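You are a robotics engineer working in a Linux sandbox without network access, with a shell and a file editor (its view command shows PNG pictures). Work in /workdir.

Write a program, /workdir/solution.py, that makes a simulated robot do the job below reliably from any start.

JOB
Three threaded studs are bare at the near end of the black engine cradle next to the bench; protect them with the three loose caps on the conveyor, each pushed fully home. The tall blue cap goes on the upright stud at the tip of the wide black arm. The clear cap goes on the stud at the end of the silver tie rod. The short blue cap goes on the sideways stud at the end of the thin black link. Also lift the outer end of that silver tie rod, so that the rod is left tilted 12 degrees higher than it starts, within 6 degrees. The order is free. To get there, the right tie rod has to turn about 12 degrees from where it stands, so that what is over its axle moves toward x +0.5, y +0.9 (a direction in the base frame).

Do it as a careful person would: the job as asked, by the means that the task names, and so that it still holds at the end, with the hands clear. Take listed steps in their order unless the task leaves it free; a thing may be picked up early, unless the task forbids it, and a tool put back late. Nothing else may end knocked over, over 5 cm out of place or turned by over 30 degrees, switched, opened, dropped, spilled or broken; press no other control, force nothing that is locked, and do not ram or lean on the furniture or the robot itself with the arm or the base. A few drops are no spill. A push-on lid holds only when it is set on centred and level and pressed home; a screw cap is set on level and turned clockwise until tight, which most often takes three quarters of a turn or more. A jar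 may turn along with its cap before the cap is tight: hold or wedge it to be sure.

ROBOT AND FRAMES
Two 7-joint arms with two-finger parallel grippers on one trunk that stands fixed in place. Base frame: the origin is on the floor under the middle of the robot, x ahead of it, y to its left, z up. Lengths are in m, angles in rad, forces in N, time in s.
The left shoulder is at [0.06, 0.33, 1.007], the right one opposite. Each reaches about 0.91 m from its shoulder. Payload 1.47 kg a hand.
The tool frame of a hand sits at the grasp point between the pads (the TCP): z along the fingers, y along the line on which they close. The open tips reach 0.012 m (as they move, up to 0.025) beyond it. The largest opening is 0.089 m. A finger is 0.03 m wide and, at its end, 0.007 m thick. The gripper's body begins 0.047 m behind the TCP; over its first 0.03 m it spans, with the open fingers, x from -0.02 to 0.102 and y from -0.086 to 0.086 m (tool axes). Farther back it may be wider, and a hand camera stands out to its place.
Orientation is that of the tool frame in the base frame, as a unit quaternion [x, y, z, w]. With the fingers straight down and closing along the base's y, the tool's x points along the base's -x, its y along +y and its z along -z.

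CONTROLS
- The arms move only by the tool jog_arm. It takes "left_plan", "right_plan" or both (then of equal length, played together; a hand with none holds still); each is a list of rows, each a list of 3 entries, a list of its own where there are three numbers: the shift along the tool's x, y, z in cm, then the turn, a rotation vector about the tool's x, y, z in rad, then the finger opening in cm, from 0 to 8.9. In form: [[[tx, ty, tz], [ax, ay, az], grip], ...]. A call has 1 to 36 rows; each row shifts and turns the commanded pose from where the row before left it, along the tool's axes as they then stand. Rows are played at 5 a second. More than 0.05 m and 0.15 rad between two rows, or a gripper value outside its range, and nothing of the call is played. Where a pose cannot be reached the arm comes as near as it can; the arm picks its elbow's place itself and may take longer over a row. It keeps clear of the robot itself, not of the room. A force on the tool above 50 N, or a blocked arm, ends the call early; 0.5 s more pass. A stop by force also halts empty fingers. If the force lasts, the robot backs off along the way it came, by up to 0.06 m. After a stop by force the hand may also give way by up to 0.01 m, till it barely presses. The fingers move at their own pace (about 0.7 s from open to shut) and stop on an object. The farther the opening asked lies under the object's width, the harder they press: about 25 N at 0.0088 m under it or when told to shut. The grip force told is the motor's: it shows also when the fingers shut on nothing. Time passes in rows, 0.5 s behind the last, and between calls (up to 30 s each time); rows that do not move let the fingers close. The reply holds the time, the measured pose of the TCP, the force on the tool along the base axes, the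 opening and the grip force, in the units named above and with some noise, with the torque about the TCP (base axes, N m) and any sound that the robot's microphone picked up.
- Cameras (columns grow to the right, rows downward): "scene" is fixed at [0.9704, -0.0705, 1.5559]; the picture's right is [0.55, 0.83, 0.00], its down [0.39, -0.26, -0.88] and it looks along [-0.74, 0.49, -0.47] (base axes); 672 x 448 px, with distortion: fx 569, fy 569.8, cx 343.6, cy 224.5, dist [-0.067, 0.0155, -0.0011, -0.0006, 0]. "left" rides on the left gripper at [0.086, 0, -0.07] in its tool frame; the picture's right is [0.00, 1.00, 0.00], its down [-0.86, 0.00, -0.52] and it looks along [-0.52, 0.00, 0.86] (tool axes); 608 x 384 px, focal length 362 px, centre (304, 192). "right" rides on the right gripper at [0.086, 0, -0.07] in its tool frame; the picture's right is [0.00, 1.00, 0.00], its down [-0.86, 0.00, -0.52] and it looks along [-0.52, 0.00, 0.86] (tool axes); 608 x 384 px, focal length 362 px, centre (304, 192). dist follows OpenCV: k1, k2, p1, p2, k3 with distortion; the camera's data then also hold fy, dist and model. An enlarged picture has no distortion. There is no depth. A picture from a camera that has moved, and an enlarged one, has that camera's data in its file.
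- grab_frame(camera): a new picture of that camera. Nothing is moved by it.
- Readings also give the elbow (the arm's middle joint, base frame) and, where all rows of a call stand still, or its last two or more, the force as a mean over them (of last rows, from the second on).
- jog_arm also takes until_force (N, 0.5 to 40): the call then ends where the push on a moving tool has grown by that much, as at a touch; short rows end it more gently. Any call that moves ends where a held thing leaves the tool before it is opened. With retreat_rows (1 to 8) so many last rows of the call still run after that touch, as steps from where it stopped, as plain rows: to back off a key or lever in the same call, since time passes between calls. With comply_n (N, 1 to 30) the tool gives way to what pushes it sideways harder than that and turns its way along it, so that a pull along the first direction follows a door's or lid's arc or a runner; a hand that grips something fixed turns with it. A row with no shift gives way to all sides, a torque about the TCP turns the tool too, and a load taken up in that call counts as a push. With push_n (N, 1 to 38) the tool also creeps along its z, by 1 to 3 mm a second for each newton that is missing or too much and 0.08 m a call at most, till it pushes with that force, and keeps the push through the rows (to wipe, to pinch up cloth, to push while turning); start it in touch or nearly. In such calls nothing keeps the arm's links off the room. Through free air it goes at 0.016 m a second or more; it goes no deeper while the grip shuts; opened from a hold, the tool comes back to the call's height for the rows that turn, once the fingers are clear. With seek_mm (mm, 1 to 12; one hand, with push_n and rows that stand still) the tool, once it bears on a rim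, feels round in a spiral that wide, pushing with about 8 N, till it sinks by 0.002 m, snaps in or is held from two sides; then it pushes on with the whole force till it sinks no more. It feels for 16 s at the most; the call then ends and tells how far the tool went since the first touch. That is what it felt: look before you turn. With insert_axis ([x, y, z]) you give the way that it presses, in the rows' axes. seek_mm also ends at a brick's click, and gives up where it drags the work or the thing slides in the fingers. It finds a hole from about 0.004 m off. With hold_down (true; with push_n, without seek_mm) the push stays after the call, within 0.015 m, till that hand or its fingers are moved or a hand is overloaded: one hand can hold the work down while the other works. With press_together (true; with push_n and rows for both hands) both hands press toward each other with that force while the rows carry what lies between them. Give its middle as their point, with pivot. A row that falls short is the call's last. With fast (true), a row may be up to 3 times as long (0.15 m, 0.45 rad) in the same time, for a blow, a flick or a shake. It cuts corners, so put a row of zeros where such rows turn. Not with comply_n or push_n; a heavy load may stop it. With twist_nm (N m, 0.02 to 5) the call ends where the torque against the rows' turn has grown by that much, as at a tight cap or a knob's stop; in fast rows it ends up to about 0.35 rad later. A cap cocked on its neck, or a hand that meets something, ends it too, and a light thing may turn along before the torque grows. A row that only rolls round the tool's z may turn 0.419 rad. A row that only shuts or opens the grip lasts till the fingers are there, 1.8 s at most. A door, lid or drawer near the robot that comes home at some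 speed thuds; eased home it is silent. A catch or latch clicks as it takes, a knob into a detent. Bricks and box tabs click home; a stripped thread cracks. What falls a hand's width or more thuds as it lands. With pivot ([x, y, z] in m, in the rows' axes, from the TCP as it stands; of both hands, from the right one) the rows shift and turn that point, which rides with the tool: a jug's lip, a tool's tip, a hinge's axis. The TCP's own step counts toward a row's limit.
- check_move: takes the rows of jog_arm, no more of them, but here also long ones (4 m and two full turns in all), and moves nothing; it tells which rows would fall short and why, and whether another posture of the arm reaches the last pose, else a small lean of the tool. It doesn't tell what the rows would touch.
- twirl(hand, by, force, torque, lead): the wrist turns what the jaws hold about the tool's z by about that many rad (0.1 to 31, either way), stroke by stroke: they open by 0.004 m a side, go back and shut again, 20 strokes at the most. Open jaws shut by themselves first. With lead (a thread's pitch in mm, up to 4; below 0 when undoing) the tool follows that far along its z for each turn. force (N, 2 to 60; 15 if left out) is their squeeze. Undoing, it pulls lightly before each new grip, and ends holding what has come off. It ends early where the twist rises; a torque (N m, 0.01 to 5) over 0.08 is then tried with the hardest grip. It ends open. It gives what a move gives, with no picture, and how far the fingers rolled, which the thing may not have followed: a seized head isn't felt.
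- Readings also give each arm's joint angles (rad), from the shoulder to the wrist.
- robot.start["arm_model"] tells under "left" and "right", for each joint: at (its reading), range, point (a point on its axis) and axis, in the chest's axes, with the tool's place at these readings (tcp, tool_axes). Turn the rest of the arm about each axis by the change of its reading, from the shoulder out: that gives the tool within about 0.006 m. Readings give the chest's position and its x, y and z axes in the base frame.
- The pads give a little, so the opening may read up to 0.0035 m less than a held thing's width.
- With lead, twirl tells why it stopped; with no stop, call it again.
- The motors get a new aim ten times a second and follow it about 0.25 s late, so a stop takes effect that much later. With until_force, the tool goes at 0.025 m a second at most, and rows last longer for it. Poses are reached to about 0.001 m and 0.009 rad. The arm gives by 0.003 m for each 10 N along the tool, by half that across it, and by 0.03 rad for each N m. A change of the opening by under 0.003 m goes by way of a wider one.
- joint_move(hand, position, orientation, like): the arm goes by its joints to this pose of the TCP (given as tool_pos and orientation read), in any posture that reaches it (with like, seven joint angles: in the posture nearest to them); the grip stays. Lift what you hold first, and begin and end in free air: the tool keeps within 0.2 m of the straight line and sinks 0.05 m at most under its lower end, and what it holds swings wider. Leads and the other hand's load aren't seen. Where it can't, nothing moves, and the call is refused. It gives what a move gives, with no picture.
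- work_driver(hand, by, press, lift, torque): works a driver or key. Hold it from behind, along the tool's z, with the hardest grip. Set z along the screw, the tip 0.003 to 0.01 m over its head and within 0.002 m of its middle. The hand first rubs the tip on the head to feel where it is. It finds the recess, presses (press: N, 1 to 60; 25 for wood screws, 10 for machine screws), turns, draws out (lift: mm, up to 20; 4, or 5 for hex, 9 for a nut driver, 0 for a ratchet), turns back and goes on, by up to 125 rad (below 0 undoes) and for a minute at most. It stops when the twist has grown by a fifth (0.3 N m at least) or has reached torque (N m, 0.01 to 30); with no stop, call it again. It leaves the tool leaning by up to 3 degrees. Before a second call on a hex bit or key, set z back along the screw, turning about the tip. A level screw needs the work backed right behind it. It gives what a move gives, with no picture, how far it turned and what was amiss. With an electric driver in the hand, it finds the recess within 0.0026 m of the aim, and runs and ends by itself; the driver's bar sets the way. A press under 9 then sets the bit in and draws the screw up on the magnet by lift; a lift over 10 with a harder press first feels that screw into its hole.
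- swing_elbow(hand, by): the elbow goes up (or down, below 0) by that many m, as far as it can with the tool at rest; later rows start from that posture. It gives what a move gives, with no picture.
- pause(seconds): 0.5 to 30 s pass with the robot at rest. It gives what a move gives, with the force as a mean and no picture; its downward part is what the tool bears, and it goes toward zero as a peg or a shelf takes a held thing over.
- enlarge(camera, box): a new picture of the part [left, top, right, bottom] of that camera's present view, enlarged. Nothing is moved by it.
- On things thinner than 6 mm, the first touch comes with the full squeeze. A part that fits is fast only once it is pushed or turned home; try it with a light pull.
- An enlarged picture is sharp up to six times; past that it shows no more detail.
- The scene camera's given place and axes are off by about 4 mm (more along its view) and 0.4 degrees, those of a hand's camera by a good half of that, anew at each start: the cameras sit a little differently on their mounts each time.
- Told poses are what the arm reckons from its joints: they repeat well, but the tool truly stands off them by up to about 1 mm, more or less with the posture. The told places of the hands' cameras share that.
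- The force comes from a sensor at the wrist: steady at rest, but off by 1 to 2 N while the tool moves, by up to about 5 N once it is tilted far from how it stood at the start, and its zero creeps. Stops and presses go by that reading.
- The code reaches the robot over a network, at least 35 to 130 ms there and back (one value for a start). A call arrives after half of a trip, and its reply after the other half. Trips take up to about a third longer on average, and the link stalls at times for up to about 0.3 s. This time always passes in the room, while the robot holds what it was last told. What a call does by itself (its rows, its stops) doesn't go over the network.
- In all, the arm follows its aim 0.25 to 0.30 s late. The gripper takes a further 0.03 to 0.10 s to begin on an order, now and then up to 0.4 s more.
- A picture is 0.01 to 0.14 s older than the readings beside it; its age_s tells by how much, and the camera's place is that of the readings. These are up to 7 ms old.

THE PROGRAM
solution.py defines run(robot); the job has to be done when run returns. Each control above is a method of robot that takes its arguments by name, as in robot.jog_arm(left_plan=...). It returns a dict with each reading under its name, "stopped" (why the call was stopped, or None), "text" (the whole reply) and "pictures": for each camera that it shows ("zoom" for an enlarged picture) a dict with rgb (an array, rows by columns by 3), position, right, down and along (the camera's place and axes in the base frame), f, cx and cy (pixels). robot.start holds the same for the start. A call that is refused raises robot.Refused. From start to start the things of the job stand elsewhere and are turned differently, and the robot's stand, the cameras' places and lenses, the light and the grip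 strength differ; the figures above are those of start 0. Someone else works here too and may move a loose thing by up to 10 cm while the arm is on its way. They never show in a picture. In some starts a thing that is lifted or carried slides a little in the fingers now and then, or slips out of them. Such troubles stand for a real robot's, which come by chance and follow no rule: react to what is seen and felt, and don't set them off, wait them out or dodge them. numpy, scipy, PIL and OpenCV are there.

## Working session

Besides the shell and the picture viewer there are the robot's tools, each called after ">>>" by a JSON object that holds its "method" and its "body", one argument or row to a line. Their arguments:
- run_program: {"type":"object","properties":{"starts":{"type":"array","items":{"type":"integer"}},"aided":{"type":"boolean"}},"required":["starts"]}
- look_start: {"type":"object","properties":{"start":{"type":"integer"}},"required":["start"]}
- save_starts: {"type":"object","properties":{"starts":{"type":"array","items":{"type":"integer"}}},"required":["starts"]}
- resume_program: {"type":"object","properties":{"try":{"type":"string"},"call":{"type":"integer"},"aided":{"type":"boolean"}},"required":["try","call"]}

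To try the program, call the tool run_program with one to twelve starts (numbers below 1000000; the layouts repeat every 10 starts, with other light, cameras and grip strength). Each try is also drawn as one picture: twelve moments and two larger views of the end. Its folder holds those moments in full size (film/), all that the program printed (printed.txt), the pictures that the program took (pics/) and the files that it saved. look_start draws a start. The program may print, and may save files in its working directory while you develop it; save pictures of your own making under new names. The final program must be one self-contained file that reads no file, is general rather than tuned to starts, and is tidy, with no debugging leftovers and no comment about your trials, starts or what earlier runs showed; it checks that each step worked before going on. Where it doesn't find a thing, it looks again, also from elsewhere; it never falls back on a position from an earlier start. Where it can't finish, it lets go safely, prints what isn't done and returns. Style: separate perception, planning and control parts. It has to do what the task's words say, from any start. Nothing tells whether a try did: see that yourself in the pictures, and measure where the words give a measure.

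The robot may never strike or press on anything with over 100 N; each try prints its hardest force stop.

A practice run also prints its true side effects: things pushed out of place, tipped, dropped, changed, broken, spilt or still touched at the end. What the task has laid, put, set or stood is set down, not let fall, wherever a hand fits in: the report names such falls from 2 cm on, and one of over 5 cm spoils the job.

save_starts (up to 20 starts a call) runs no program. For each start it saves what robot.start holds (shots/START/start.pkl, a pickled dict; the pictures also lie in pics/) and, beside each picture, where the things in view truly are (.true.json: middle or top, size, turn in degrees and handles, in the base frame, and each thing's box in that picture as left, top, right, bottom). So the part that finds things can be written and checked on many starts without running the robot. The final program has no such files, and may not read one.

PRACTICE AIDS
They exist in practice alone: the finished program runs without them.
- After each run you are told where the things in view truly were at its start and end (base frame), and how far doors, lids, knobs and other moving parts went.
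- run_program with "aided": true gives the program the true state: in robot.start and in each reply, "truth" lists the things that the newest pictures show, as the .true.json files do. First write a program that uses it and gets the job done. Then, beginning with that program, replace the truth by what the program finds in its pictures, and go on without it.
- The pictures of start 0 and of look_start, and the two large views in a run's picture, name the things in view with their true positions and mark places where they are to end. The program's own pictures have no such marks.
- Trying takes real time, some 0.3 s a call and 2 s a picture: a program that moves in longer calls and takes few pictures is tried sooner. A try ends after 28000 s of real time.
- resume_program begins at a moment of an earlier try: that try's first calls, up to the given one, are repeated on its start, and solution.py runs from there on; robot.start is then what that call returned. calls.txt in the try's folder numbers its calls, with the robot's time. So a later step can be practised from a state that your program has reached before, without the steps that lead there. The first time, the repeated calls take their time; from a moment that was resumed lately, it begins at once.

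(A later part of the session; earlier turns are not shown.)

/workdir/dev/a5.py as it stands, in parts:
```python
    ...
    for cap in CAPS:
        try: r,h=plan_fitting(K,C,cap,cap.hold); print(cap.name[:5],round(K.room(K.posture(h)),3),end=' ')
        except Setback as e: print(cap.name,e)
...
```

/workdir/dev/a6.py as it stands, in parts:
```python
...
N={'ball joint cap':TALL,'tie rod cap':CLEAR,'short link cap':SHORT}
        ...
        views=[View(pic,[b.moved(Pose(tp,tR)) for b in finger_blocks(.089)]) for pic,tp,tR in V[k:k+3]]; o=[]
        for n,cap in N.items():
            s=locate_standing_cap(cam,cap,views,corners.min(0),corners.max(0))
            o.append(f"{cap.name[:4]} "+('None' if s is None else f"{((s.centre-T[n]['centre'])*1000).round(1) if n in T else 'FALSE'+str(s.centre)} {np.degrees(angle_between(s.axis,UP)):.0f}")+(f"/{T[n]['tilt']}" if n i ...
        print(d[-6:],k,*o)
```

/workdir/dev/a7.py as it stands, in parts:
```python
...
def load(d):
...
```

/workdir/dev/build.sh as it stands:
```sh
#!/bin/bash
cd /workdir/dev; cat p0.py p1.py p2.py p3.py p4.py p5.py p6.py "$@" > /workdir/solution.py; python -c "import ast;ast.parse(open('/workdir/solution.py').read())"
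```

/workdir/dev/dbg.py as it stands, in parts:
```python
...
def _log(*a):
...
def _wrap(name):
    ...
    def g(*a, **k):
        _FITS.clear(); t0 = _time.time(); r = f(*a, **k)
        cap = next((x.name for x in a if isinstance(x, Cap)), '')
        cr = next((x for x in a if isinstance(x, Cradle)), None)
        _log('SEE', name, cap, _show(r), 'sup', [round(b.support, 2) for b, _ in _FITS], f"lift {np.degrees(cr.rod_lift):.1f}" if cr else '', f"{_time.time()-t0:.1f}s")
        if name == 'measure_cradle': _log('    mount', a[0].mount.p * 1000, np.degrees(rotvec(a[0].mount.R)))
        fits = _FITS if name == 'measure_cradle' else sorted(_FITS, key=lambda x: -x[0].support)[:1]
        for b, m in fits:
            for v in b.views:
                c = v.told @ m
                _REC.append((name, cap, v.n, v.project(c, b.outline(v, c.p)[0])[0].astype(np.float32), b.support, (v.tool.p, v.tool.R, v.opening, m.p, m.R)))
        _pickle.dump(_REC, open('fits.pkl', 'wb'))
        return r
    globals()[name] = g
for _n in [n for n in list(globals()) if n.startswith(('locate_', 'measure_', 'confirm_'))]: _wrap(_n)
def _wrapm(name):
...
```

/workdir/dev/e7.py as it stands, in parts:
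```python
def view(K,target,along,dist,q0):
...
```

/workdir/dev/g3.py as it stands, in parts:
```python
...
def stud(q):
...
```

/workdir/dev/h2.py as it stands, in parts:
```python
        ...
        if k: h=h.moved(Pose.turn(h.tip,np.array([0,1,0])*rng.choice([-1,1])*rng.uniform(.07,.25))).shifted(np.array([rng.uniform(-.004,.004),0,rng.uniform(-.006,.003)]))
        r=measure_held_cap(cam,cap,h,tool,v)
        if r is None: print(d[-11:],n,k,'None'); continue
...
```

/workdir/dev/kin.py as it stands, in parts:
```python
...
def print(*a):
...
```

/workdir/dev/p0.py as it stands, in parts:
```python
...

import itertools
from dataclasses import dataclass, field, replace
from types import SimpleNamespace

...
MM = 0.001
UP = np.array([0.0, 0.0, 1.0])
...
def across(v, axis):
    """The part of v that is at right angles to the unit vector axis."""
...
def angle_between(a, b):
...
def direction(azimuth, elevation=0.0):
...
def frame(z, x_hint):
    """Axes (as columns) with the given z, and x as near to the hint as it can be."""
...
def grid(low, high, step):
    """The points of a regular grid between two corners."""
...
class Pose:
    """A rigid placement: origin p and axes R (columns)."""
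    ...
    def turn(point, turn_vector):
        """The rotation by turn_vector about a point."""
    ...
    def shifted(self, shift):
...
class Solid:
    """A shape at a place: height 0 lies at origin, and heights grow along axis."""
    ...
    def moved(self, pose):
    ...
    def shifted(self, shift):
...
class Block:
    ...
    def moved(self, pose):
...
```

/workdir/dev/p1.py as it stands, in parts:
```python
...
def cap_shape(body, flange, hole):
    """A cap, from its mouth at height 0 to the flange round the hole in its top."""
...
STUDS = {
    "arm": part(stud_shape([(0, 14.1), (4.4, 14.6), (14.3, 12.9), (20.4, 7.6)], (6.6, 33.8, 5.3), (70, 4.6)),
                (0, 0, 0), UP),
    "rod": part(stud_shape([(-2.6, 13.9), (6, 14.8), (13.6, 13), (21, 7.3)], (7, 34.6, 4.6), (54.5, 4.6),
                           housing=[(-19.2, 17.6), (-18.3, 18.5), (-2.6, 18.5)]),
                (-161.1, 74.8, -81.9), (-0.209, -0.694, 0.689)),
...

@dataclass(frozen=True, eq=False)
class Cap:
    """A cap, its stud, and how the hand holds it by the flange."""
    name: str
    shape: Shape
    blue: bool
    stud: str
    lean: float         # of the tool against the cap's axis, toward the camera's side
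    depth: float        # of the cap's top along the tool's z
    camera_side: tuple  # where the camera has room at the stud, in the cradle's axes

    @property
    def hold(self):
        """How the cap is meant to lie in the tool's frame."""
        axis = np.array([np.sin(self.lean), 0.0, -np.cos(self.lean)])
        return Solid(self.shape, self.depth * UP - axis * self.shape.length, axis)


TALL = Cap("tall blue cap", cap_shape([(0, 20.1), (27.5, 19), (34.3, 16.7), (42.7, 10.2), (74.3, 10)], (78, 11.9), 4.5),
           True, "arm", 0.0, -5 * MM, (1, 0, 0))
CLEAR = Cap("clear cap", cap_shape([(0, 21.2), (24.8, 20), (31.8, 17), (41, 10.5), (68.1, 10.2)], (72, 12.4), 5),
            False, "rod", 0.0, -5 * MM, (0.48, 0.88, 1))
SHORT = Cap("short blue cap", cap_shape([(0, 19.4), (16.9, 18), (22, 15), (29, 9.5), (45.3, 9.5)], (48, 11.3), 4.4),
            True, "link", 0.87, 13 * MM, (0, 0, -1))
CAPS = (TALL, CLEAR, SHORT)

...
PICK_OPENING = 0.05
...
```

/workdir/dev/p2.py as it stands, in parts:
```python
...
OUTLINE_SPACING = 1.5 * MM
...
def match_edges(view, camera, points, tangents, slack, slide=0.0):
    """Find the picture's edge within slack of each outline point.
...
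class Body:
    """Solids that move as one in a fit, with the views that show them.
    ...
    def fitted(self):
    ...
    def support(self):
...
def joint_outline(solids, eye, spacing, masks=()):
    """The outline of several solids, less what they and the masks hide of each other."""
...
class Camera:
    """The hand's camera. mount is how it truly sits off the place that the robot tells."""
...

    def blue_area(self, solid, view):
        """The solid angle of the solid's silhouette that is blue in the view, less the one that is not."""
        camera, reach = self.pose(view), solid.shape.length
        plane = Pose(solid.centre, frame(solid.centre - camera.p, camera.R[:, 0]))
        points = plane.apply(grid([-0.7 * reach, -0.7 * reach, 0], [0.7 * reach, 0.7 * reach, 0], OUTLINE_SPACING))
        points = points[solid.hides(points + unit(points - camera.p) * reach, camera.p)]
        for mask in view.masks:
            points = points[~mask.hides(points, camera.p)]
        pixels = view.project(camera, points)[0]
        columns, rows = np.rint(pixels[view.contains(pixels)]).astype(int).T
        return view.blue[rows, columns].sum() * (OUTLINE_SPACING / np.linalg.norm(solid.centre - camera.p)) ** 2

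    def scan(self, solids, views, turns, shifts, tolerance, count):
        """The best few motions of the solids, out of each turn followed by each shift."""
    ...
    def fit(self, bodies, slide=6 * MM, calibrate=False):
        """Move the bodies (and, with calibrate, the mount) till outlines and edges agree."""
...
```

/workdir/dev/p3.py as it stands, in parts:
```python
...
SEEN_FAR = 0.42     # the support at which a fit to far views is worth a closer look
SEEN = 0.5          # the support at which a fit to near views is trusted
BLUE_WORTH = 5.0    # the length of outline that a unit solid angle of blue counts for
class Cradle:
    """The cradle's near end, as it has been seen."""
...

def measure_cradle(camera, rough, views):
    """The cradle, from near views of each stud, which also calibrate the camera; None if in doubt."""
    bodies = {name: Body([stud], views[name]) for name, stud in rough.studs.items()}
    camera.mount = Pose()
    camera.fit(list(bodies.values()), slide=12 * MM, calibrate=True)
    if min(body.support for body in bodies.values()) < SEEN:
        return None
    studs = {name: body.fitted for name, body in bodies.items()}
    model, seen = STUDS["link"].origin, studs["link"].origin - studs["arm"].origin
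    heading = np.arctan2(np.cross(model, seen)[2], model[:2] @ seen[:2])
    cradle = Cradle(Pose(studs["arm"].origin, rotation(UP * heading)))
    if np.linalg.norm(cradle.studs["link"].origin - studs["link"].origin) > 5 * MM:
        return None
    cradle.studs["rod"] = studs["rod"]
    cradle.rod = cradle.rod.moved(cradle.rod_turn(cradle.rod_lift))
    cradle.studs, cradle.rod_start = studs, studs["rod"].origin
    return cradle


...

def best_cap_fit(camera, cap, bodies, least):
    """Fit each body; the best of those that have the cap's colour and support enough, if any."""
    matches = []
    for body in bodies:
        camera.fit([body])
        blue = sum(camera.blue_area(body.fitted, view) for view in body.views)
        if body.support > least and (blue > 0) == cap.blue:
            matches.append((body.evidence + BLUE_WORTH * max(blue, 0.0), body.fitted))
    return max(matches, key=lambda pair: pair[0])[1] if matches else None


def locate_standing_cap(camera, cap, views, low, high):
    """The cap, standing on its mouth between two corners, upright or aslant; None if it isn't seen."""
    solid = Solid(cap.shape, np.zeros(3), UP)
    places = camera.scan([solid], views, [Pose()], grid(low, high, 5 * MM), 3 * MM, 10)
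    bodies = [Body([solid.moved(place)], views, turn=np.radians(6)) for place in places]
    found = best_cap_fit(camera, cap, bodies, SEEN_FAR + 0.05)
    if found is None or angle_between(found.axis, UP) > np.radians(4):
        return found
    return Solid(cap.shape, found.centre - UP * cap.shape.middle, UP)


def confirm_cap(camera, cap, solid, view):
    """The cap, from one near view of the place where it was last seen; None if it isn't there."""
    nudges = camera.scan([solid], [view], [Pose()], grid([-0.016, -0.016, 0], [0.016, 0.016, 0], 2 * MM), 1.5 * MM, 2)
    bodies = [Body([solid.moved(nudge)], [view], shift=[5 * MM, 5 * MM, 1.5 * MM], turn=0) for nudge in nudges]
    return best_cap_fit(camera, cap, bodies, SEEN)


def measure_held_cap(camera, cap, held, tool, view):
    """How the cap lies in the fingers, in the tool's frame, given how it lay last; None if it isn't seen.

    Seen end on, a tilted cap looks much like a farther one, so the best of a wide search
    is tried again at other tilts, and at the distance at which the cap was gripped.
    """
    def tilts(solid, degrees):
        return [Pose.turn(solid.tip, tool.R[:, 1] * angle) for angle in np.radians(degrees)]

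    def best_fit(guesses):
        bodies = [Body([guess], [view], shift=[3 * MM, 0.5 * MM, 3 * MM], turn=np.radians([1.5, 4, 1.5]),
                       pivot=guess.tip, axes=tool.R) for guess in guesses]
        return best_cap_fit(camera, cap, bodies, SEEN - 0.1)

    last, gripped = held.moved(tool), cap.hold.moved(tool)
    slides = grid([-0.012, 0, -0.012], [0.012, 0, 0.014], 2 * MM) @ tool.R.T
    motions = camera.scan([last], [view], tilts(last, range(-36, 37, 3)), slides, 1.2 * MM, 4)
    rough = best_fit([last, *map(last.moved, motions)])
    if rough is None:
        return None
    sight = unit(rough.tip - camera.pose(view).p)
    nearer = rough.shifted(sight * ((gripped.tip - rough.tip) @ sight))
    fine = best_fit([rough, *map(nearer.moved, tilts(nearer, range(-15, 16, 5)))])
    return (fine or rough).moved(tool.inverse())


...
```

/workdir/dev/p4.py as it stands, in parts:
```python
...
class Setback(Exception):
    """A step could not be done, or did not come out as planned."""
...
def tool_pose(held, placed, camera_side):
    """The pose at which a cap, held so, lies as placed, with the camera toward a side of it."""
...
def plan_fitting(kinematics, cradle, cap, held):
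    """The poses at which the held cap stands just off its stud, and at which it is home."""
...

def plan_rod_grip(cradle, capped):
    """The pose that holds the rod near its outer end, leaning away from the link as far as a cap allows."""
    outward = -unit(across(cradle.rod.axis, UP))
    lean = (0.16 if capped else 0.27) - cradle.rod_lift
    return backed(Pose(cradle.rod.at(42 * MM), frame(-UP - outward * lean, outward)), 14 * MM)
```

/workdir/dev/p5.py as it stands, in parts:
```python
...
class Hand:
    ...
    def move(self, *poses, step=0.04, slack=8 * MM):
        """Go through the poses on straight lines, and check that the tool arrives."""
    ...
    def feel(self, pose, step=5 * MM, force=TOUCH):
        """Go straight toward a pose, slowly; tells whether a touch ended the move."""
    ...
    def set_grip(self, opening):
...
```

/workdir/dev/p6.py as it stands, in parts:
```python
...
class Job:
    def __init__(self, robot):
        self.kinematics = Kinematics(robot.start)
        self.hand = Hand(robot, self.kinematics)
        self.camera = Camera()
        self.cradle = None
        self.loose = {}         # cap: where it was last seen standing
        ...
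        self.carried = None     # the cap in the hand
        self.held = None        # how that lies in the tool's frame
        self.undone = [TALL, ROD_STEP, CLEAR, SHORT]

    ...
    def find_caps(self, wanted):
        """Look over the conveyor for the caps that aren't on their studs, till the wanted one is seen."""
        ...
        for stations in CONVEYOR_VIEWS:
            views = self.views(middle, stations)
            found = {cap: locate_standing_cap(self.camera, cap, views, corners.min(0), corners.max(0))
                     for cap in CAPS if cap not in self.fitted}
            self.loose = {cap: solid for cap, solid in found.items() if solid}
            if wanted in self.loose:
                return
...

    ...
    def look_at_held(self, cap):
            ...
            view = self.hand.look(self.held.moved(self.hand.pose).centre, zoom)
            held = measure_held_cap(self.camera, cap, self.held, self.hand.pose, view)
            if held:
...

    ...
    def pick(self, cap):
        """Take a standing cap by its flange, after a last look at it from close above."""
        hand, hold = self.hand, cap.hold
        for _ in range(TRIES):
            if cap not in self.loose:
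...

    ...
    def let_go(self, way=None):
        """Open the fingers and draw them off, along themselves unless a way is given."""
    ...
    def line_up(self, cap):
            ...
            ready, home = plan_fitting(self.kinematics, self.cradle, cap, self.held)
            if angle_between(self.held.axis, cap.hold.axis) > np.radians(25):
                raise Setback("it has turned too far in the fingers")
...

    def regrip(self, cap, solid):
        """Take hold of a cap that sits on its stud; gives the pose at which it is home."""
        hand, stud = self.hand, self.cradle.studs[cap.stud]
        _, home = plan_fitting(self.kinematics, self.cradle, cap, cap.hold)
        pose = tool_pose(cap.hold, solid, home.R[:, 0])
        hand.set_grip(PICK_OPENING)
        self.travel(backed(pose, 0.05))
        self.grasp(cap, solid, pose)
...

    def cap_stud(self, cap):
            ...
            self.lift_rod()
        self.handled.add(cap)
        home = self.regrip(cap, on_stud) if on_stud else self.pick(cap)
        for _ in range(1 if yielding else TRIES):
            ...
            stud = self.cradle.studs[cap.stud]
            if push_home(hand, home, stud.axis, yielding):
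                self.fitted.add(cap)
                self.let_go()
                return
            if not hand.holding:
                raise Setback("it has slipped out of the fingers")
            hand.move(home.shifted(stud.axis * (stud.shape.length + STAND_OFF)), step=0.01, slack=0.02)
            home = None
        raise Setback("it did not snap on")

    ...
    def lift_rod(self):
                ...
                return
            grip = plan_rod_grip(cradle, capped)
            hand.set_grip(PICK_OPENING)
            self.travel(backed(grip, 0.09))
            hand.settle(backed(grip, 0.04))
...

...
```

```bash
cd /workdir; python - <<'EOF'
def sub(f,a,b):
    s=open(f).read(); assert s.count(a)==1,(f,a,s.count(a)); open(f,'w').write(s.replace(a,b))
sub('dev/p2.py','''    def blue_area(self, solid, view):''','''    def support(self, solid, view):
        """The share of the solid's outline that the view confirms, with nothing fitted."""
        camera = self.pose(view)
        edges = match_edges(view, camera, *joint_outline([solid], camera.p, OUTLINE_SPACING, view.masks), 0.8 * MM)
        return edges.support if edges else 0.0

    def blue_area(self, solid, view):''')
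s=open('dev/p3.py').read()
a=s.index('def measure_cradle('); b=s.index('    model, seen = STUDS["link"]')
s=s[:a]+'''def calibrate_on_studs(camera, rough, views):
    """Fit the studs and the camera's mount to near views of each stud; gives the studs, or None.

    One view that takes a wrong edge would drag all the rest along, so views are left out
    in turn, and the fit is kept that agrees best with all of them.
    """
    sightings = [(name, view) for name in views for view in views[name]]
    trials = []
    for count in range(3):
        for left_out in itertools.combinations([view for _, view in sightings], count):
            camera.mount = Pose()
            bodies = [Body([rough[name]], [view for view in views[name] if view not in left_out]) for name in views]
            camera.fit(bodies, slide=12 * MM, calibrate=True)
            studs = {name: body.fitted for name, body in zip(views, bodies)}
            if min(body.support for body in bodies) > SEEN:
                trials.append(([camera.support(studs[name], view) for name, view in sightings], studs, camera.mount))
        supports, studs, camera.mount = max(trials, key=lambda trial: sum(trial[0]), default=([0], None, Pose()))
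        if count and min(supports) > SEEN + 0.1:
            break
    return studs


def measure_cradle(camera, rough, views):
    """The cradle, from near views of each stud; None if in doubt."""
    if min(map(len, views.values())) < 2 or (studs := calibrate_on_studs(camera, rough.studs, views)) is None:
        return None
'''+s[b:]
a=s.index('def best_cap_fit('); b=s.index('def confirm_cap(')
s=s[:a]+'''def best_cap_fit(camera, cap, bodies, least):
    """Fit each body; the best of those that have the cap's colour and support enough, if any."""
    matches = []
    for body in bodies:
        camera.fit([body])
        blue = sum(camera.blue_area(body.fitted, view) for view in body.views)
        if body.support > least and (blue > 0) == cap.blue:
            matches.append((body.evidence + BLUE_WORTH * max(blue, 0.0), body.fitted))
    return max(matches, key=lambda pair: pair[0])[1] if matches else None


def locate_standing_cap(camera, cap, views, low, high):
    """The cap, standing on its mouth between two corners, upright or aslant; None if it isn't seen."""
    def best_fit(guesses, turn, least):
        return best_cap_fit(camera, cap, [Body([guess], views, turn=turn) for guess in guesses], least)

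    solid = Solid(cap.shape, np.zeros(3), UP)
    places = camera.scan([solid], views, [Pose()], grid(low, high, 5 * MM), 3 * MM, 10)
    upright = best_fit(map(solid.moved, places), 0.0, SEEN_FAR - 0.07)
    if upright is None:
        return None
    leans = [Pose.turn(upright.centre, direction(azimuth) * 0.15) for azimuth in np.arange(8) * np.pi / 4]
    found = best_fit([upright, *map(upright.moved, leans)], np.radians(4), SEEN_FAR + 0.05)
    return upright if found and angle_between(found.axis, UP) < np.radians(4) else found


def locate_standing_caps(camera, caps, views, low, high):
    """The places of those of the caps that are seen. Of two at one place, the better match counts."""
    found = [(cap, solid) for cap in caps if (solid := locate_standing_cap(camera, cap, views, low, high))]
    found.sort(key=lambda pair: -sum(camera.support(pair[1], view) for view in views))
    kept = {}
    for cap, solid in found:
        if all(np.linalg.norm(across(solid.centre - other.centre, UP)) > 0.025 for other in kept.values()):
            kept[cap] = solid
    return kept


'''+s[b:]
open('dev/p3.py','w').write(s)
sub('dev/p6.py','''            views = self.views(middle, stations)
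            found = {cap: locate_standing_cap(self.camera, cap, views, corners.min(0), corners.max(0))
                     for cap in CAPS if cap not in self.fitted}
            self.loose = {cap: solid for cap, solid in found.items() if solid}
''','''            self.loose = locate_standing_caps(self.camera, [cap for cap in CAPS if cap not in self.fitted],
                                              self.views(middle, stations), corners.min(0), corners.max(0))
''')
sub('dev/a6.py','''        for n,cap in N.items():
            s=locate_standing_cap(cam,cap,views,corners.min(0),corners.max(0))
''','''        F=locate_standing_caps(cam,CAPS,views,corners.min(0),corners.max(0))
        for n,cap in N.items():
            s=F.get(cap); o.append(str([round(np.mean([cam.support(s,v) for v in views]),2).item()]) if s else '')
''')
sub('dev/dbg.py',"if n.startswith(('locate_', 'measure_', 'confirm_'))]","if n.startswith(('locate_', 'measure_', 'confirm_')) and n != 'locate_standing_caps']")
sub('dev/dbg.py',"fits = _FITS if name == 'measure_cradle'","fits = _FITS[:3] if name == 'measure_cradle'")
sub('dev/dbg.py',"[round(b.support, 2) for b, _ in _FITS]","[round(b.support, 2) for b, _ in (_FITS[:3] if name == 'measure_cradle' else _FITS)]")
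EOF
cat > dev/a8.py <<'EOF'
exec(open('/workdir/dev/a7.py').read().split("if __name__")[0])
import time
for d in sorted(sum((glob.glob(a) for a in sys.argv[1:]),[])):
    views,pose,T=load(d); cam=Camera(); t=time.time(); c=measure_cradle(cam,Cradle(pose),views)
    e=(np.array([s.origin for s in c.studs.values()])-T)*1000
    print(d[-8:],e.mean(0).round(1),np.abs(e).max().round(1),' '.join(f'{cam.support(c.studs[n],v)*100:.0f}' for n in views for v in views[n]),f'{time.time()-t:.0f}s')
EOF
(python dev/a8.py 'runs/019_*' 'runs/020_*' > /tmp/a8.txt 2>&1 &) ; python dev/a6.py; sleep 45; cat /tmp/a8.txt; python --version
```

```text
start0 0 [0.59] tall [ 1.3  0.5 -7.1] 0/0 [0.49] clea [ 1.9  0.3 -6.4] 0/0 [0.51] shor [ 1.3 -0.2 -7.1] 0/0
start0 3 [0.7] tall [ 1.6 -0.8 -6.7] 0/0 [0.53] clea [ 1.2 -0.7 -7.6] 0/0 [0.7] shor [ 0.5 -1.1 -8.8] 0/0
start1 0 [0.73] tall [-0.9 -0.2  0.5] 0/0  clea None/gone [0.77] shor [-0.6 -1.1  0.6] 0/0
start1 3 [0.73] tall [-0.9  0.   1.6] 0/0  clea None/gone [0.7] shor [-1.  -1.1  0.7] 0/0
start2 0 [0.82] tall [-1.1  0.9 -0. ] 0/0 [0.69] clea [-0.5  0.5  0. ] 9/9 [0.79] shor [-1.6  0.4  0.4] 0/0
start2 3 [0.8] tall [-1.1  1.1  0.7] 0/0 [0.66] clea [-0.6  0.4  0. ] 9/9 [0.74] shor [-2.2  0.6 -0.4] 0/0
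start6 0 [0.73] tall [-1.5  0.4  1.3] 0/0  clea None/gone  shor None/gone
start6 3 [0.75] tall [-1.1  0.9  2.9] 0/0  clea None/gone  shor None/gone
start103 [1.  0.2 0.3] 1.3 94 90 87 92 85 83 84 71 78 74 11s
start104 [-0.4  0.7  0.3] 0.9 93 93 89 87 84 86 84 71 80 76 14s
start106 [ 0.4 -0.5 -1. ] 1.7 92 85 89 88 85 84 83 72 77 74 13s
start110 [ 0.1 -0.3  0.5] 0.7 95 93 94 91 86 85 80 77 78 77 11s
start111 [ 0.   0.5 -0.8] 1.1 75 84 83 88 85 85 83 71 80 80 9s
start112 [-0.2  1.5 -0.4] 1.9 93 86 90 91 82 83 84 71 75 78 7s
start113 [1.2 0.5 0.5] 1.5 93 92 88 88 87 86 82 73 80 80 6s
start114 [-1.  -0.2 -0.4] 1.4 85 90 84 86 84 85 84 69 79 76 12s
start115 [ 0.9  0.5 -0. ] 1.4 74 93 81 80 86 86 83 71 81 78 8s
start117 [0.8 0.7 0.8] 1.0 93 82 85 93 82 82 80 69 74 76 15s
0_start0 [1.  0.6 0.1] 1.1 92 93 87 91 86 85 79 75 81 79 6s
0_start1 [-0.   0.6  0.2] 0.9 93 89 88 90 84 82 79 71 78 76 6s
0_start2 [-0.3  0.8 -0.1] 1.3 87 84 89 77 85 86 84 72 77 81 6s
0_start6 [-0.5  0.5  0.9] 1.1 94 86 89 89 84 85 82 68 75 75 6s
Python 3.13.15
```

```bash
cd /workdir; python - <<'EOF'
def sub(f,a,b):
    s=open(f).read(); assert s.count(a)==1,(f,a,s.count(a)); open(f,'w').write(s.replace(a,b))
s=open('dev/p1.py').read()
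a=s.index('@dataclass(frozen=True, eq=False)\nclass Cap:'); b=s.index('CAPS = (TALL')
s=s[:a]+'''@dataclass(frozen=True, eq=False)
class Cap:
    """A cap, its stud, and how the hand may hold it by the flange."""
    name: str
    shape: Shape
    blue: bool
    stud: str
    grips: tuple        # the best first: the tool's lean away from the camera's side, and the top's z in the tool
    camera_side: tuple  # where the camera has room at the stud, in the cradle's axes

    @property
    def holds(self):
        """For each grip, how the cap is meant to lie in the tool's frame."""
        for lean, depth in self.grips:
            axis = np.array([np.sin(lean), 0.0, -np.cos(lean)])
            yield Solid(self.shape, depth * UP - axis * self.shape.length, axis)


TALL = Cap("tall blue cap", cap_shape([(0, 20.1), (27.5, 19), (34.3, 16.7), (42.7, 10.2), (74.3, 10)], (78, 11.9), 4.5),
           blue=True, stud="arm", grips=((0.0, -5 * MM), (0.4, 0.0)), camera_side=(1, 0, 0))
CLEAR = Cap("clear cap", cap_shape([(0, 21.2), (24.8, 20), (31.8, 17), (41, 10.5), (68.1, 10.2)], (72, 12.4), 5),
            blue=False, stud="rod", grips=((0.0, -5 * MM),), camera_side=(0.48, 0.88, 1))
SHORT = Cap("short blue cap", cap_shape([(0, 19.4), (16.9, 18), (22, 15), (29, 9.5), (45.3, 9.5)], (48, 11.3), 4.4),
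            blue=True, stud="link", grips=((0.87, 13 * MM),), camera_side=(0, 0, -1))
'''+s[b:]
open('dev/p1.py','w').write(s)
sub('dev/p3.py','def measure_held_cap(camera, cap, held, tool, view):\n    """How the cap lies in the fingers, in the tool\'s frame, given how it lay last; None if it isn\'t seen.\n\n    Seen end on',
 'def measure_held_cap(camera, cap, hold, held, tool, view):\n    """How the cap lies in the fingers, in the tool\'s frame; None if it isn\'t seen.\n\n    hold is how it was gripped, and held how it lay last.\n    Seen end on')
sub('dev/p3.py','cap.hold.moved(tool)','hold.moved(tool)')
sub('dev/p4.py','''def plan_rod_grip(''','''def plan_hold(kinematics, cradle, cap):
    """The best of the cap's holds with which the arm reaches its stud."""
    for hold in cap.holds:
        with suppress(Setback):
            plan_fitting(kinematics, cradle, cap, hold)
            return hold
    raise Setback("the arm does not reach the stud")


def plan_rod_grip(''')
sub('dev/p0.py','import itertools\n','import itertools\nfrom contextlib import suppress\n')
sub('dev/p6.py','''        self.held = None        # how that lies in the tool's frame
''','''        self.hold = None        # how that is meant to lie in the tool's frame
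        self.held = None        # how it does lie there
''')
sub('dev/p6.py','cap, self.held, self.hand.pose, view)','cap, self.hold, self.held, self.hand.pose, view)')
sub('dev/p6.py','        hand, hold = self.hand, cap.hold\n','        hand, hold = self.hand, self.hold\n')
sub('dev/p6.py','self.held.axis, cap.hold.axis','self.held.axis, self.hold.axis')
sub('dev/p6.py','''        hand, stud = self.hand, self.cradle.studs[cap.stud]
        _, home = plan_fitting(self.kinematics, self.cradle, cap, cap.hold)
        pose = tool_pose(cap.hold, solid, home.R[:, 0])
        hand.set_grip(PICK_OPENING)
''','''        _, home = plan_fitting(self.kinematics, self.cradle, cap, self.hold)
        pose = home.shifted(solid.origin - self.cradle.studs[cap.stud].origin)
        self.hand.set_grip(PICK_OPENING)
''')
sub('dev/p6.py','''        self.handled.add(cap)
''','''        self.hold = plan_hold(self.kinematics, self.cradle, cap)
        self.handled.add(cap)
''')
EOF
sed -i 's/cap\.hold\b/next(cap.holds)/g; s/measure_held_cap(cam,cap,h,/measure_held_cap(cam,cap,next(cap.holds),h,/' dev/h2.py dev/h3.py; sed -i 's/cap,cap\.hold)/cap,plan_hold(K,C,cap))/' dev/a5.py; python dev/a5.py | grep -vE "^(arm|rod|link)"
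cat > dev/x5.py <<'EOF'
# forced troubles: leaning tall grip; every cap first released short of home; rod first lifted too little
object.__setattr__(TALL,'grips',TALL.grips[::-1])
_push=push_home; _seen=set()
def push_home(hand,home,axis,yielding):
    key=tuple(np.round(axis).tolist())
    if key in _seen: return _push(hand,home,axis,yielding)
    _seen.add(key)
    if yielding:
        global ROD_LIFT
    hand.feel(home.shifted(axis*0.010)); _log('FORCED short',key)
    return True
EOF
cat > dev/x6.py <<'EOF'
# forced troubles: rod first lifted too little (capped corrective lift), cap dropped 3 cm once
ROD_LIFT=np.radians(LOW)
_insp=Job.inspect
def _i(self):
    global ROD_LIFT
    ROD_LIFT=np.radians(12); return _insp(self)
Job.inspect=_i
_pick=Job.pick; _dropped=set()
def _p(self,cap):
    _pick(self,cap)
    if cap not in _dropped:
        _dropped.add(cap); h=self.hand
        h.move(h.aim.shifted(-UP*0.035)); h.set_grip(0.035); h.move(h.aim.shifted(UP*0.06)); h.set_grip(0.0); _log('FORCED drop')
Job.pick=_p
EOF
sed -i '/if yielding:/,+1d' dev/x5.py; dev/build.sh dbg.py x5.py
```

```text
-- 0 0
tall  0.217 clear 0.259 short 0.176 
-- 0 -0.05
tall  0.182 clear 0.206 short 0.174 
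-- 0 -0.1
tall  0.149 clear 0.169 short 0.164 
-- 0.05 -0.05
tall  0.149 clear 0.187 short 0.163 
-- -0.05 0
tall  0.231 clear 0.274 short 0.235 
-- 0 0.05
tall  0.238 clear 0.269 short 0.175 
-- 0.05 0.05
tall  0.222 clear 0.249 short 0.165 
```

>>> {"method": "run_program", "body": {
  "starts": [0,7],
  "aided": true
}}

```text
start 0: the program ran to its end; ended at 360 s after 211 calls; force stops 0; side effects: right tie cap tipped; picture: runs/021_start0/film.png
truly, at the start (base frame, m): right ball joint stud middle [0.575, 0.533, 1.043], turned to -0.0 degrees (shut -180.0, open 180.0); right tie rod stud middle [0.411, 0.598, 0.954], turned to 0.0 degrees (shut -180.0, open 180.0); right link stud middle [0.278, 0.683, 0.989], turned to 0.0 degrees (shut -180.0, open 180.0); right tie rod middle [0.443, 0.674, 0.98], turned to -0.1 degrees (shut 0.0, open 20.0)
truly, at the end (base frame, m): right tie rod stud middle [0.401, 0.58, 1.003], turned to -0.0 degrees (shut -180.0, open 180.0); right link stud middle [0.278, 0.683, 0.989], turned to 0.0 degrees (shut -180.0, open 180.0); right tie rod middle [0.435, 0.658, 1.011], turned to 12.3 degrees (shut 0.0, open 20.0); tie rod cap middle [0.398, 0.564, 1.023], turned -22.0 degrees; ball joint cap middle [0.575, 0.533, 1.068], turned -114.0 degrees
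truly, parts that move: right ball joint stud turns from -180 (shut) to 180 (open) degrees: -0 at the start, -0 to -0 on the way, -0 at the end; right tie rod stud turns from -180 (shut) to 180 (open) degrees: 0 at the start, 0 to 0 on the way, -0 at the end; right link stud turns from -180 (shut) to 180 (open) degrees: 0 at the start, 0 to 0 on the way, 0 at the end; right tie rod turns from 0 (shut) to 20 (open) degrees: -0.1 at the start, -0.1 to 12.7 on the way, 12.3 at the end; right stabiliser link turns from 0 (shut) to 70 (open) degrees: -0 at the start, -0 to -0 on the way, -0 at the end; right control arm turns from 0 (shut) to 14 (open) degrees: -0.1 at the start, -0.1 to -0.1 on the way, -0.1 at the end
done: three caps are home, and the tie rod is 12.4 degrees higher

start 7: the program ran to its end; ended at 358 s after 221 calls; force stops 0; side effects: none; picture: runs/021_start7/film.png
truly, at the start (base frame, m): right ball joint stud middle [0.575, 0.483, 1.043], turned to -0.0 degrees (shut -180.0, open 180.0); right tie rod stud middle [0.411, 0.548, 0.954], turned to 0.0 degrees (shut -180.0, open 180.0); right link stud middle [0.278, 0.633, 0.989], turned to 0.0 degrees (shut -180.0, open 180.0); right tie rod middle [0.443, 0.624, 0.98], turned to -0.1 degrees (shut 0.0, open 20.0); right stabiliser link middle [0.398, 0.654, 1.046], turned to -0.0 degrees (shut 0.0, open 70.0)
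truly, at the end (base frame, m): right tie rod stud middle [0.401, 0.529, 1.004], turned to -0.0 degrees (shut -180.0, open 180.0); right link stud middle [0.278, 0.633, 0.989], turned to -0.0 degrees (shut -180.0, open 180.0); right tie rod middle [0.435, 0.608, 1.011], turned to 12.4 degrees (shut 0.0, open 20.0); tie rod cap middle [0.398, 0.515, 1.024], turned -26.0 degrees; ball joint cap middle [0.575, 0.483, 1.068], turned -90.0 degrees
truly, parts that move: right ball joint stud turns from -180 (shut) to 180 (open) degrees: -0 at the start, -0 to -0 on the way, 0 at the end; right tie rod stud turns from -180 (shut) to 180 (open) degrees: 0 at the start, 0 to 0 on the way, -0 at the end; right link stud turns from -180 (shut) to 180 (open) degrees: 0 at the start, 0 to 0 on the way, -0 at the end; right tie rod turns from 0 (shut) to 20 (open) degrees: -0.1 at the start, -0.1 to 13 on the way, 12.4 at the end; right stabiliser link turns from 0 (shut) to 70 (open) degrees: -0 at the start, -0 to -0 on the way, -0 at the end; right control arm turns from 0 (shut) to 14 (open) degrees: -0.1 at the start, -0.1 to -0.1 on the way, -0.1 at the end
done: three caps are home, and the tie rod is 12.8 degrees higher
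```

```bash
cd /workdir; cat > dev/a9.py <<'EOF'
import sys,re,numpy as np
def nums(s): return [np.array(x.split(),float) for x in re.findall(r'\[([-\d. ]+)\]',s)]
for d in sys.argv[1:]:
    L=open(d+'/log.txt').read().splitlines(); v=nums(next(l for l in L if 'measure_cradle' in l)); o=[]
    for l in L:
        if l.startswith('SEE locate_cap_on_stud') and 'None' not in l:
            p,a=nums(l)[:2]; n=l.split()[2]
            if n=='clear':
                lift=np.radians(float(re.search(r'lift (\S+)',l)[1])); import cv2
                H=v[0]+[-.070,.262,.050]; s=H+cv2.Rodrigues(np.array([-.88,.48,0])/1.0024*lift)[0]@(v[3]-H)
            else: s=v[1] if n=='tall' else v[5]
            o.append(f'{n[0]}{(p-s)@a*1000:.1f}')
    print(d[5:],*o)
EOF
python dev/a9.py runs/019_* runs/021_*; awk '/JOB inspect/{f=1} f' runs/021_start7/log.txt | awk '/JOB regrip/{f=1} /JOB inspect/{f=0} f' | sed -e 's/ \+/ /g; s/stopped in row.*changed/STOP/; s/\b[tb]\[[-0-9.,]*\][0-9]*//g' | cut -c1-150; grep -A14 "JOB line_up tall" runs/021_start7/log.txt | sed -e 's/ \+/ /g; s/stopped in row.*changed/STOP/; s/\b[ts]\[[-0-9.,]*\][0-9]*//g' | cut -c1-150
```

```text
019_start103 t0.9 c-0.0 s0.7
019_start104 t0.4 c-0.2 s0.6
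019_start106 t0.2 c0.0 s0.5
019_start110 t0.8 c-0.1 s0.5
019_start111 t1.5 c-0.1 s0.2
019_start112 t0.6 c-0.3 s0.6
019_start113 t0.8 c-0.1 s0.7
019_start114 t1.5 c-0.1 s0.3
019_start115 t-0.2 c-0.1 s0.3
019_start117 t0.6 c0.0 s0.6
021_start0 t2.1 c3.1 s11.1 s11.1 t1.8 c2.6 s0.7
021_start7 t2.0 c0.6 s10.9 s10.8 t1.9 c0.9 s0.4
JOB regrip short blue cap 
 170 t280.8 jog_a1 [0.2331 0.5933 1.128 ] F [-0.3 0.2 -0.5] w 0.0496 12.9 s[0.277,0.612,0.983]100  
 171 t281.8 jog_a2 [0.2329 0.5935 1.1962] F [-0.4 0.1 -0.7] w 0.0496 12.9 s[0.277,0.612,0.983]100  
 172 t287.7 joint0 [0.2731 0.5388 1.1965] F [-0.2 0. -0.3] w 0.0496 [-0.7 -1. 0.2 2.4 -0.5 1.2 -2.1] 12.9  s[0.277,0.612,0.983]100 
 173 t289.3 jog_a5 [0.2723 0.5396 1.0227] F [-0.2 0. -0.3] w 0.0496 12.9 s[0.277,0.612,0.983]100  
JOB grasp short blue cap 
 174 t290.4 pause0 [0.2723 0.5397 1.0233] F [-0.3 0. -0.3] w 0.0496 12.9 s[0.277,0.612,0.983]100  
 175 t293.0 jog_a6u [0.2752 0.5759 0.9897] F [-0.2 -0.2 -0.3] w 0.0496 12.9 s[0.277,0.612,0.983]100  
 176 t294.1 jog_a1 [0.2751 0.5761 0.9896] F [-0.4 -0.1 -0.3] w 0.0207 12.9 s[0.277,0.611,0.984]100  
 177 t295.2 pause0 [0.2752 0.5761 0.9897] F [-0.4 -0.1 -0.4] w 0.0207 12.9 s[0.277,0.611,0.984]100  
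 178 t296.1 jog_a3u [0.2758 0.5769 0.9901] F [-0.3 -0.1 -0.4] w 0.0207 STOP 12.9 s[0.278,0.612,0.984]100  
 179 t297.2 pause0 [0.276 0.577 0.9902] F [-0.3 0. -0.1] w 0.0207 12.9 s[0.278,0.612,0.984]100  
 180 t298.2 jog_a3u [0.2756 0.5793 0.9905] F [-0.7 -0.1 -0.4] w 0.0207 STOP 12.9 s[0.278,0.614,0.985]100  
 181 t299.3 pause0 [0.2757 0.5793 0.9905] F [-0.5 -0.1 0. ] w 0.0207 12.8 s[0.278,0.614,0.985]100  
 182 t300.3 jog_a2 [0.2758 0.576 0.9905] F [-0.2 0.1 -0.4] w 0.0207 12.8 s[0.278,0.611,0.985]100  
 183 t301.6 jog_a4u [0.2754 0.5835 0.9922] F [-1.2 1. -0.7] w 0.0207 STOP 12.8 s[0.278,0.619,0.986]100  
 184 t302.7 pause0 [0.2755 0.5834 0.9921] F [-1.4 0.2 -0.3] w 0.0207 12.8 s[0.278,0.619,0.986]100  
 185 t303.5 jog_a1 [0.2755 0.5842 0.9923] F [-0.6 -0.3 -0.4] w 0.0207 12.7 s[0.278,0.62,0.986]100  
 186 t304.5 pause0 [0.2754 0.5843 0.9922] F [-0.4 0.1 0. ] w 0.0207 12.7 s[0.278,0.62,0.986]100  
 187 t305.3 jog_a1 [0.2756 0.5852 0.9923] F [-2.1 -1.1 0.4] w 0.0207 12.7 s[0.278,0.621,0.986]100  
 188 t306.4 pause0 [0.2754 0.5851 0.9923] F [-0.9 -0.1 0.1] w 0.0207 12.6 s[0.278,0.621,0.986]100  
 189 t307.2 jog_a1 [0.2753 0.5855 0.9924] F [-0.6 -2.3 -0.3] w 0.0207 12.6 s[0.278,0.621,0.986]100  
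 190 t308.2 pause0 [0.2753 0.5855 0.9925] F [-0.6 -2.5 -0.3] w 0.0207 12.5 s[0.278,0.621,0.986]100  
 191 t309.0 jog_a1 [0.2751 0.5864 0.9928] F [-3.8 -4.5 0.5] w 0.0207 snap 12.5 s[0.278,0.622,0.987]99  
 192 t310.0 pause0 [0.2751 0.5864 0.9928] F [-3.6 -4.3 0.4] w 0.0207 12.5 s[0.278,0.622,0.987]99  
JOB let_go
 193 t311.7 jog_a1 [0.275 0.5864 0.9927] F [-0.2 -0.2 -0.2] w 0.0496 12.4 s[0.278,0.622,0.987]99  
 194 t312.9 jog_a3 [0.2728 0.5498 1.0269] F [-0.1 -0.2 -0.3] w 0.0496 12.4 s[0.278,0.622,0.987]99  
JOB line_up tall blue cap
 59 t112.1 enlarge 
SEE measure_held_cap tall blue cap [-0.0302 0.0011 0.0729] [ 0.383 -0.009 -0.924] sup [0.85, 0.67, 0.65, 0.77, 0.84, 0.85, 0.55, 0.66, 0.76, 0.86, 0.8
 60 t115.3 jog_a8 [0.3267 0.1696 1.1971] F [ 0.4 -0.4 0.1] w 0.0218 -0.1 b[0.327,0.17,1.16]0  
 61 t117.2 joint0 [0.5762 0.4808 1.1964] F [ 0.2 -0.6 0.2] w 0.0218 [-0.2 -0.1 -0.1 1.6 0.1 1.2 -0.3] -0.1 b[0.576,0.482,1.159]1
 62 t118.0 jog_a1 [0.5761 0.4804 1.1876] F [ 0.1 -0.4 0.3] w 0.0218 -0.1 b[0.576,0.482,1.15]1
 63 t118.0 enlarge 
SEE measure_held_cap tall blue cap [-0.0306 0.0011 0.0739] [ 0.377 -0.009 -0.926] sup [0.85, 0.61, 0.63, 0.85, 0.84, 0.85, 0.59, 0.62, 0.76, 0.84, 0.7
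 64 t119.9 jog_a1 [0.5763 0.4807 1.1881] F [ 0. -0.4 0.3] w 0.0218 -0.1 b[0.575,0.482,1.15]1
 65 t120.7 jog_a1 [0.5773 0.4794 1.1891] F [ 0. -0.2 0.3] w 0.0218 -0.1 b[0.577,0.482,1.151]1
 66 t121.5 jog_a1 [0.576 0.4806 1.1892] F [ 0. -0.5 0.4] w 0.0218 -0.1 b[0.575,0.482,1.152]1
 67 t125.1 jog_a15u [0.5761 0.4807 1.1179] F [ 0. -0.3 0.2] w 0.0218 -0.1 b[0.575,0.482,1.08]1 
FORCED short (-0.0, -0.0, 1.0)
JOB let_go
 68 t126.3 jog_a1 [0.5762 0.4808 1.1179] F [ 0.2 -0.4 0.3] w 0.0496 -0.1 b[0.575,0.483,1.068]0 
```

```bash
cd /workdir; python - <<'EOF'
def sub(f,a,b):
    s=open(f).read(); assert s.count(a)==1,(f,a,s.count(a)); open(f,'w').write(s.replace(a,b))
sub('dev/p6.py','''            if push_home(hand, home, stud.axis, yielding):
                self.fitted.add(cap)
                self.let_go()
                return
''','''            if push_home(hand, home, stud.axis, yielding):
                self.fitted.add(cap)
                self.let_go()
                if hand.snapped:
                    return
                self.fitted.discard(cap)
                raise Setback("it came loose as the fingers left it")
''')
sub('dev/p6.py','''            grip = plan_rod_grip(cradle, capped)
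''','''            grip = plan_rod_grip(cradle, capped)
            hand.snapped = capped
''')
sub('dev/p6.py','''            self.let_go()
        raise Setback("it does not stay where it is put")''','''            self.let_go()
            if not hand.snapped:
                self.fitted.discard(CLEAR)
        raise Setback("it does not stay where it is put")''')
EOF
cat > dev/x5.py <<'EOF'
# forced troubles: leaning tall grip; every cap first lost on its stud; caps first not where they were seen
object.__setattr__(TALL,'grips',TALL.grips[::-1])
_push=push_home; _seen=set()
def push_home(hand,home,axis,yielding):
    key=tuple(np.round(axis).tolist())
    if key in _seen: return _push(hand,home,axis,yielding)
    _seen.add(key)
    hand.feel(home.shifted(axis*0.02)); _log('FORCED lost',key); hand.set_grip(0.035)
    return False
_pick=Job.pick; _moved=set()
def _p(self,cap):
    if cap not in _moved:
        _moved.add(cap)
        if cap not in self.loose: self.find_caps(cap)
        self.loose[cap]=self.loose[cap].shifted(np.array([0,{TALL:0.03,CLEAR:0.09,SHORT:-0.05}[cap],0])); _log('FORCED moved')
    _pick(self,cap)
Job.pick=_p
EOF
dev/build.sh dbg.py x5.py
```

```text
(no output)
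```

>>> {"method": "run_program", "body": {
  "starts": [0,7],
  "aided": true
}}

```text
start 0: the program ran to its end; ended at 856 s after 551 calls; force stops 0; side effects: none; picture: runs/022_start0/film.png
truly, at the start (base frame, m): right ball joint stud middle [0.575, 0.533, 1.043], turned to -0.0 degrees (shut -180.0, open 180.0); right tie rod stud middle [0.411, 0.598, 0.954], turned to 0.0 degrees (shut -180.0, open 180.0); right link stud middle [0.278, 0.683, 0.989], turned to 0.0 degrees (shut -180.0, open 180.0); right tie rod middle [0.443, 0.674, 0.98], turned to -0.1 degrees (shut 0.0, open 20.0)
truly, at the end (base frame, m): right tie rod stud middle [0.401, 0.581, 1.0], turned to -0.0 degrees (shut -180.0, open 180.0); right link stud middle [0.278, 0.683, 0.989], turned to -0.0 degrees (shut -180.0, open 180.0); right tie rod middle [0.435, 0.659, 1.009], turned to 11.4 degrees (shut 0.0, open 20.0); tie rod cap middle [0.398, 0.567, 1.019], turned -27.0 degrees; ball joint cap middle [0.575, 0.533, 1.066], turned -119.0 degrees
truly, parts that move: right ball joint stud turns from -180 (shut) to 180 (open) degrees: -0 at the start, -0 to -0 on the way, 0 at the end; right tie rod stud turns from -180 (shut) to 180 (open) degrees: 0 at the start, 0 to 0 on the way, -0 at the end; right link stud turns from -180 (shut) to 180 (open) degrees: 0 at the start, 0 to 0 on the way, -0 at the end; right tie rod turns from 0 (shut) to 20 (open) degrees: -0.1 at the start, -0.2 to 12.9 on the way, 11.4 at the end; right stabiliser link turns from 0 (shut) to 70 (open) degrees: -0 at the start, -0 to -0 on the way, -0 at the end; right control arm turns from 0 (shut) to 14 (open) degrees: -0.1 at the start, -0.1 to -0.1 on the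 way, -0.1 at the end
tall blue cap: it has slipped out of the fingers
clear cap: it has slipped out of the fingers
clear cap: it did not snap on
short blue cap: it has slipped out of the fingers
short blue cap: it was not found
short blue cap: it was not found
short blue cap: it was not found
short blue cap: it was not found
short blue cap: it was not found
short blue cap: it was not found
short blue cap: it was not found
short blue cap: it was not found
not done: short blue cap

start 7: the program ran to its end; ended at 560 s after 371 calls; force stops 0; side effects: none; picture: runs/022_start7/film.png
truly, at the start (base frame, m): right ball joint stud middle [0.575, 0.483, 1.043], turned to -0.0 degrees (shut -180.0, open 180.0); right tie rod stud middle [0.411, 0.548, 0.954], turned to 0.0 degrees (shut -180.0, open 180.0); right link stud middle [0.278, 0.633, 0.989], turned to 0.0 degrees (shut -180.0, open 180.0); right tie rod middle [0.443, 0.624, 0.98], turned to -0.1 degrees (shut 0.0, open 20.0); right stabiliser link middle [0.398, 0.654, 1.046], turned to -0.0 degrees (shut 0.0, open 70.0)
truly, at the end (base frame, m): right tie rod stud middle [0.403, 0.532, 0.993], turned to -0.0 degrees (shut -180.0, open 180.0); right link stud middle [0.278, 0.633, 0.989], turned to -0.0 degrees (shut -180.0, open 180.0); right tie rod middle [0.436, 0.611, 1.004], turned to 9.8 degrees (shut 0.0, open 20.0); ball joint cap middle [0.575, 0.483, 1.066], turned -90.0 degrees; tie rod cap middle [0.4, 0.519, 1.012], turned -26.0 degrees
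truly, parts that move: right ball joint stud turns from -180 (shut) to 180 (open) degrees: -0 at the start, -0 to -0 on the way, 0 at the end; right tie rod stud turns from -180 (shut) to 180 (open) degrees: 0 at the start, 0 to 0 on the way, -0 at the end; right link stud turns from -180 (shut) to 180 (open) degrees: 0 at the start, 0 to 0 on the way, -0 at the end; right tie rod turns from 0 (shut) to 20 (open) degrees: -0.1 at the start, -0.3 to 12.9 on the way, 9.8 at the end; right stabiliser link turns from 0 (shut) to 70 (open) degrees: -0 at the start, -0 to -0 on the way, -0 at the end; right control arm turns from 0 (shut) to 14 (open) degrees: -0.1 at the start, -0.1 to -0.1 on the way, -0.1 at the end
tall blue cap: the hand did not get to where it was sent
tall blue cap: it has slipped out of the fingers
clear cap: it has slipped out of the fingers
clear cap: it did not snap on
short blue cap: it has slipped out of the fingers
done: three caps are home, and the tie rod is 10.1 degrees higher
```

```bash
cd /workdir; sed 's/LOW/5/' dev/x6.py > dev/x6a.py; dev/build.sh dbg.py x6a.py
```

```text
(no output)
```

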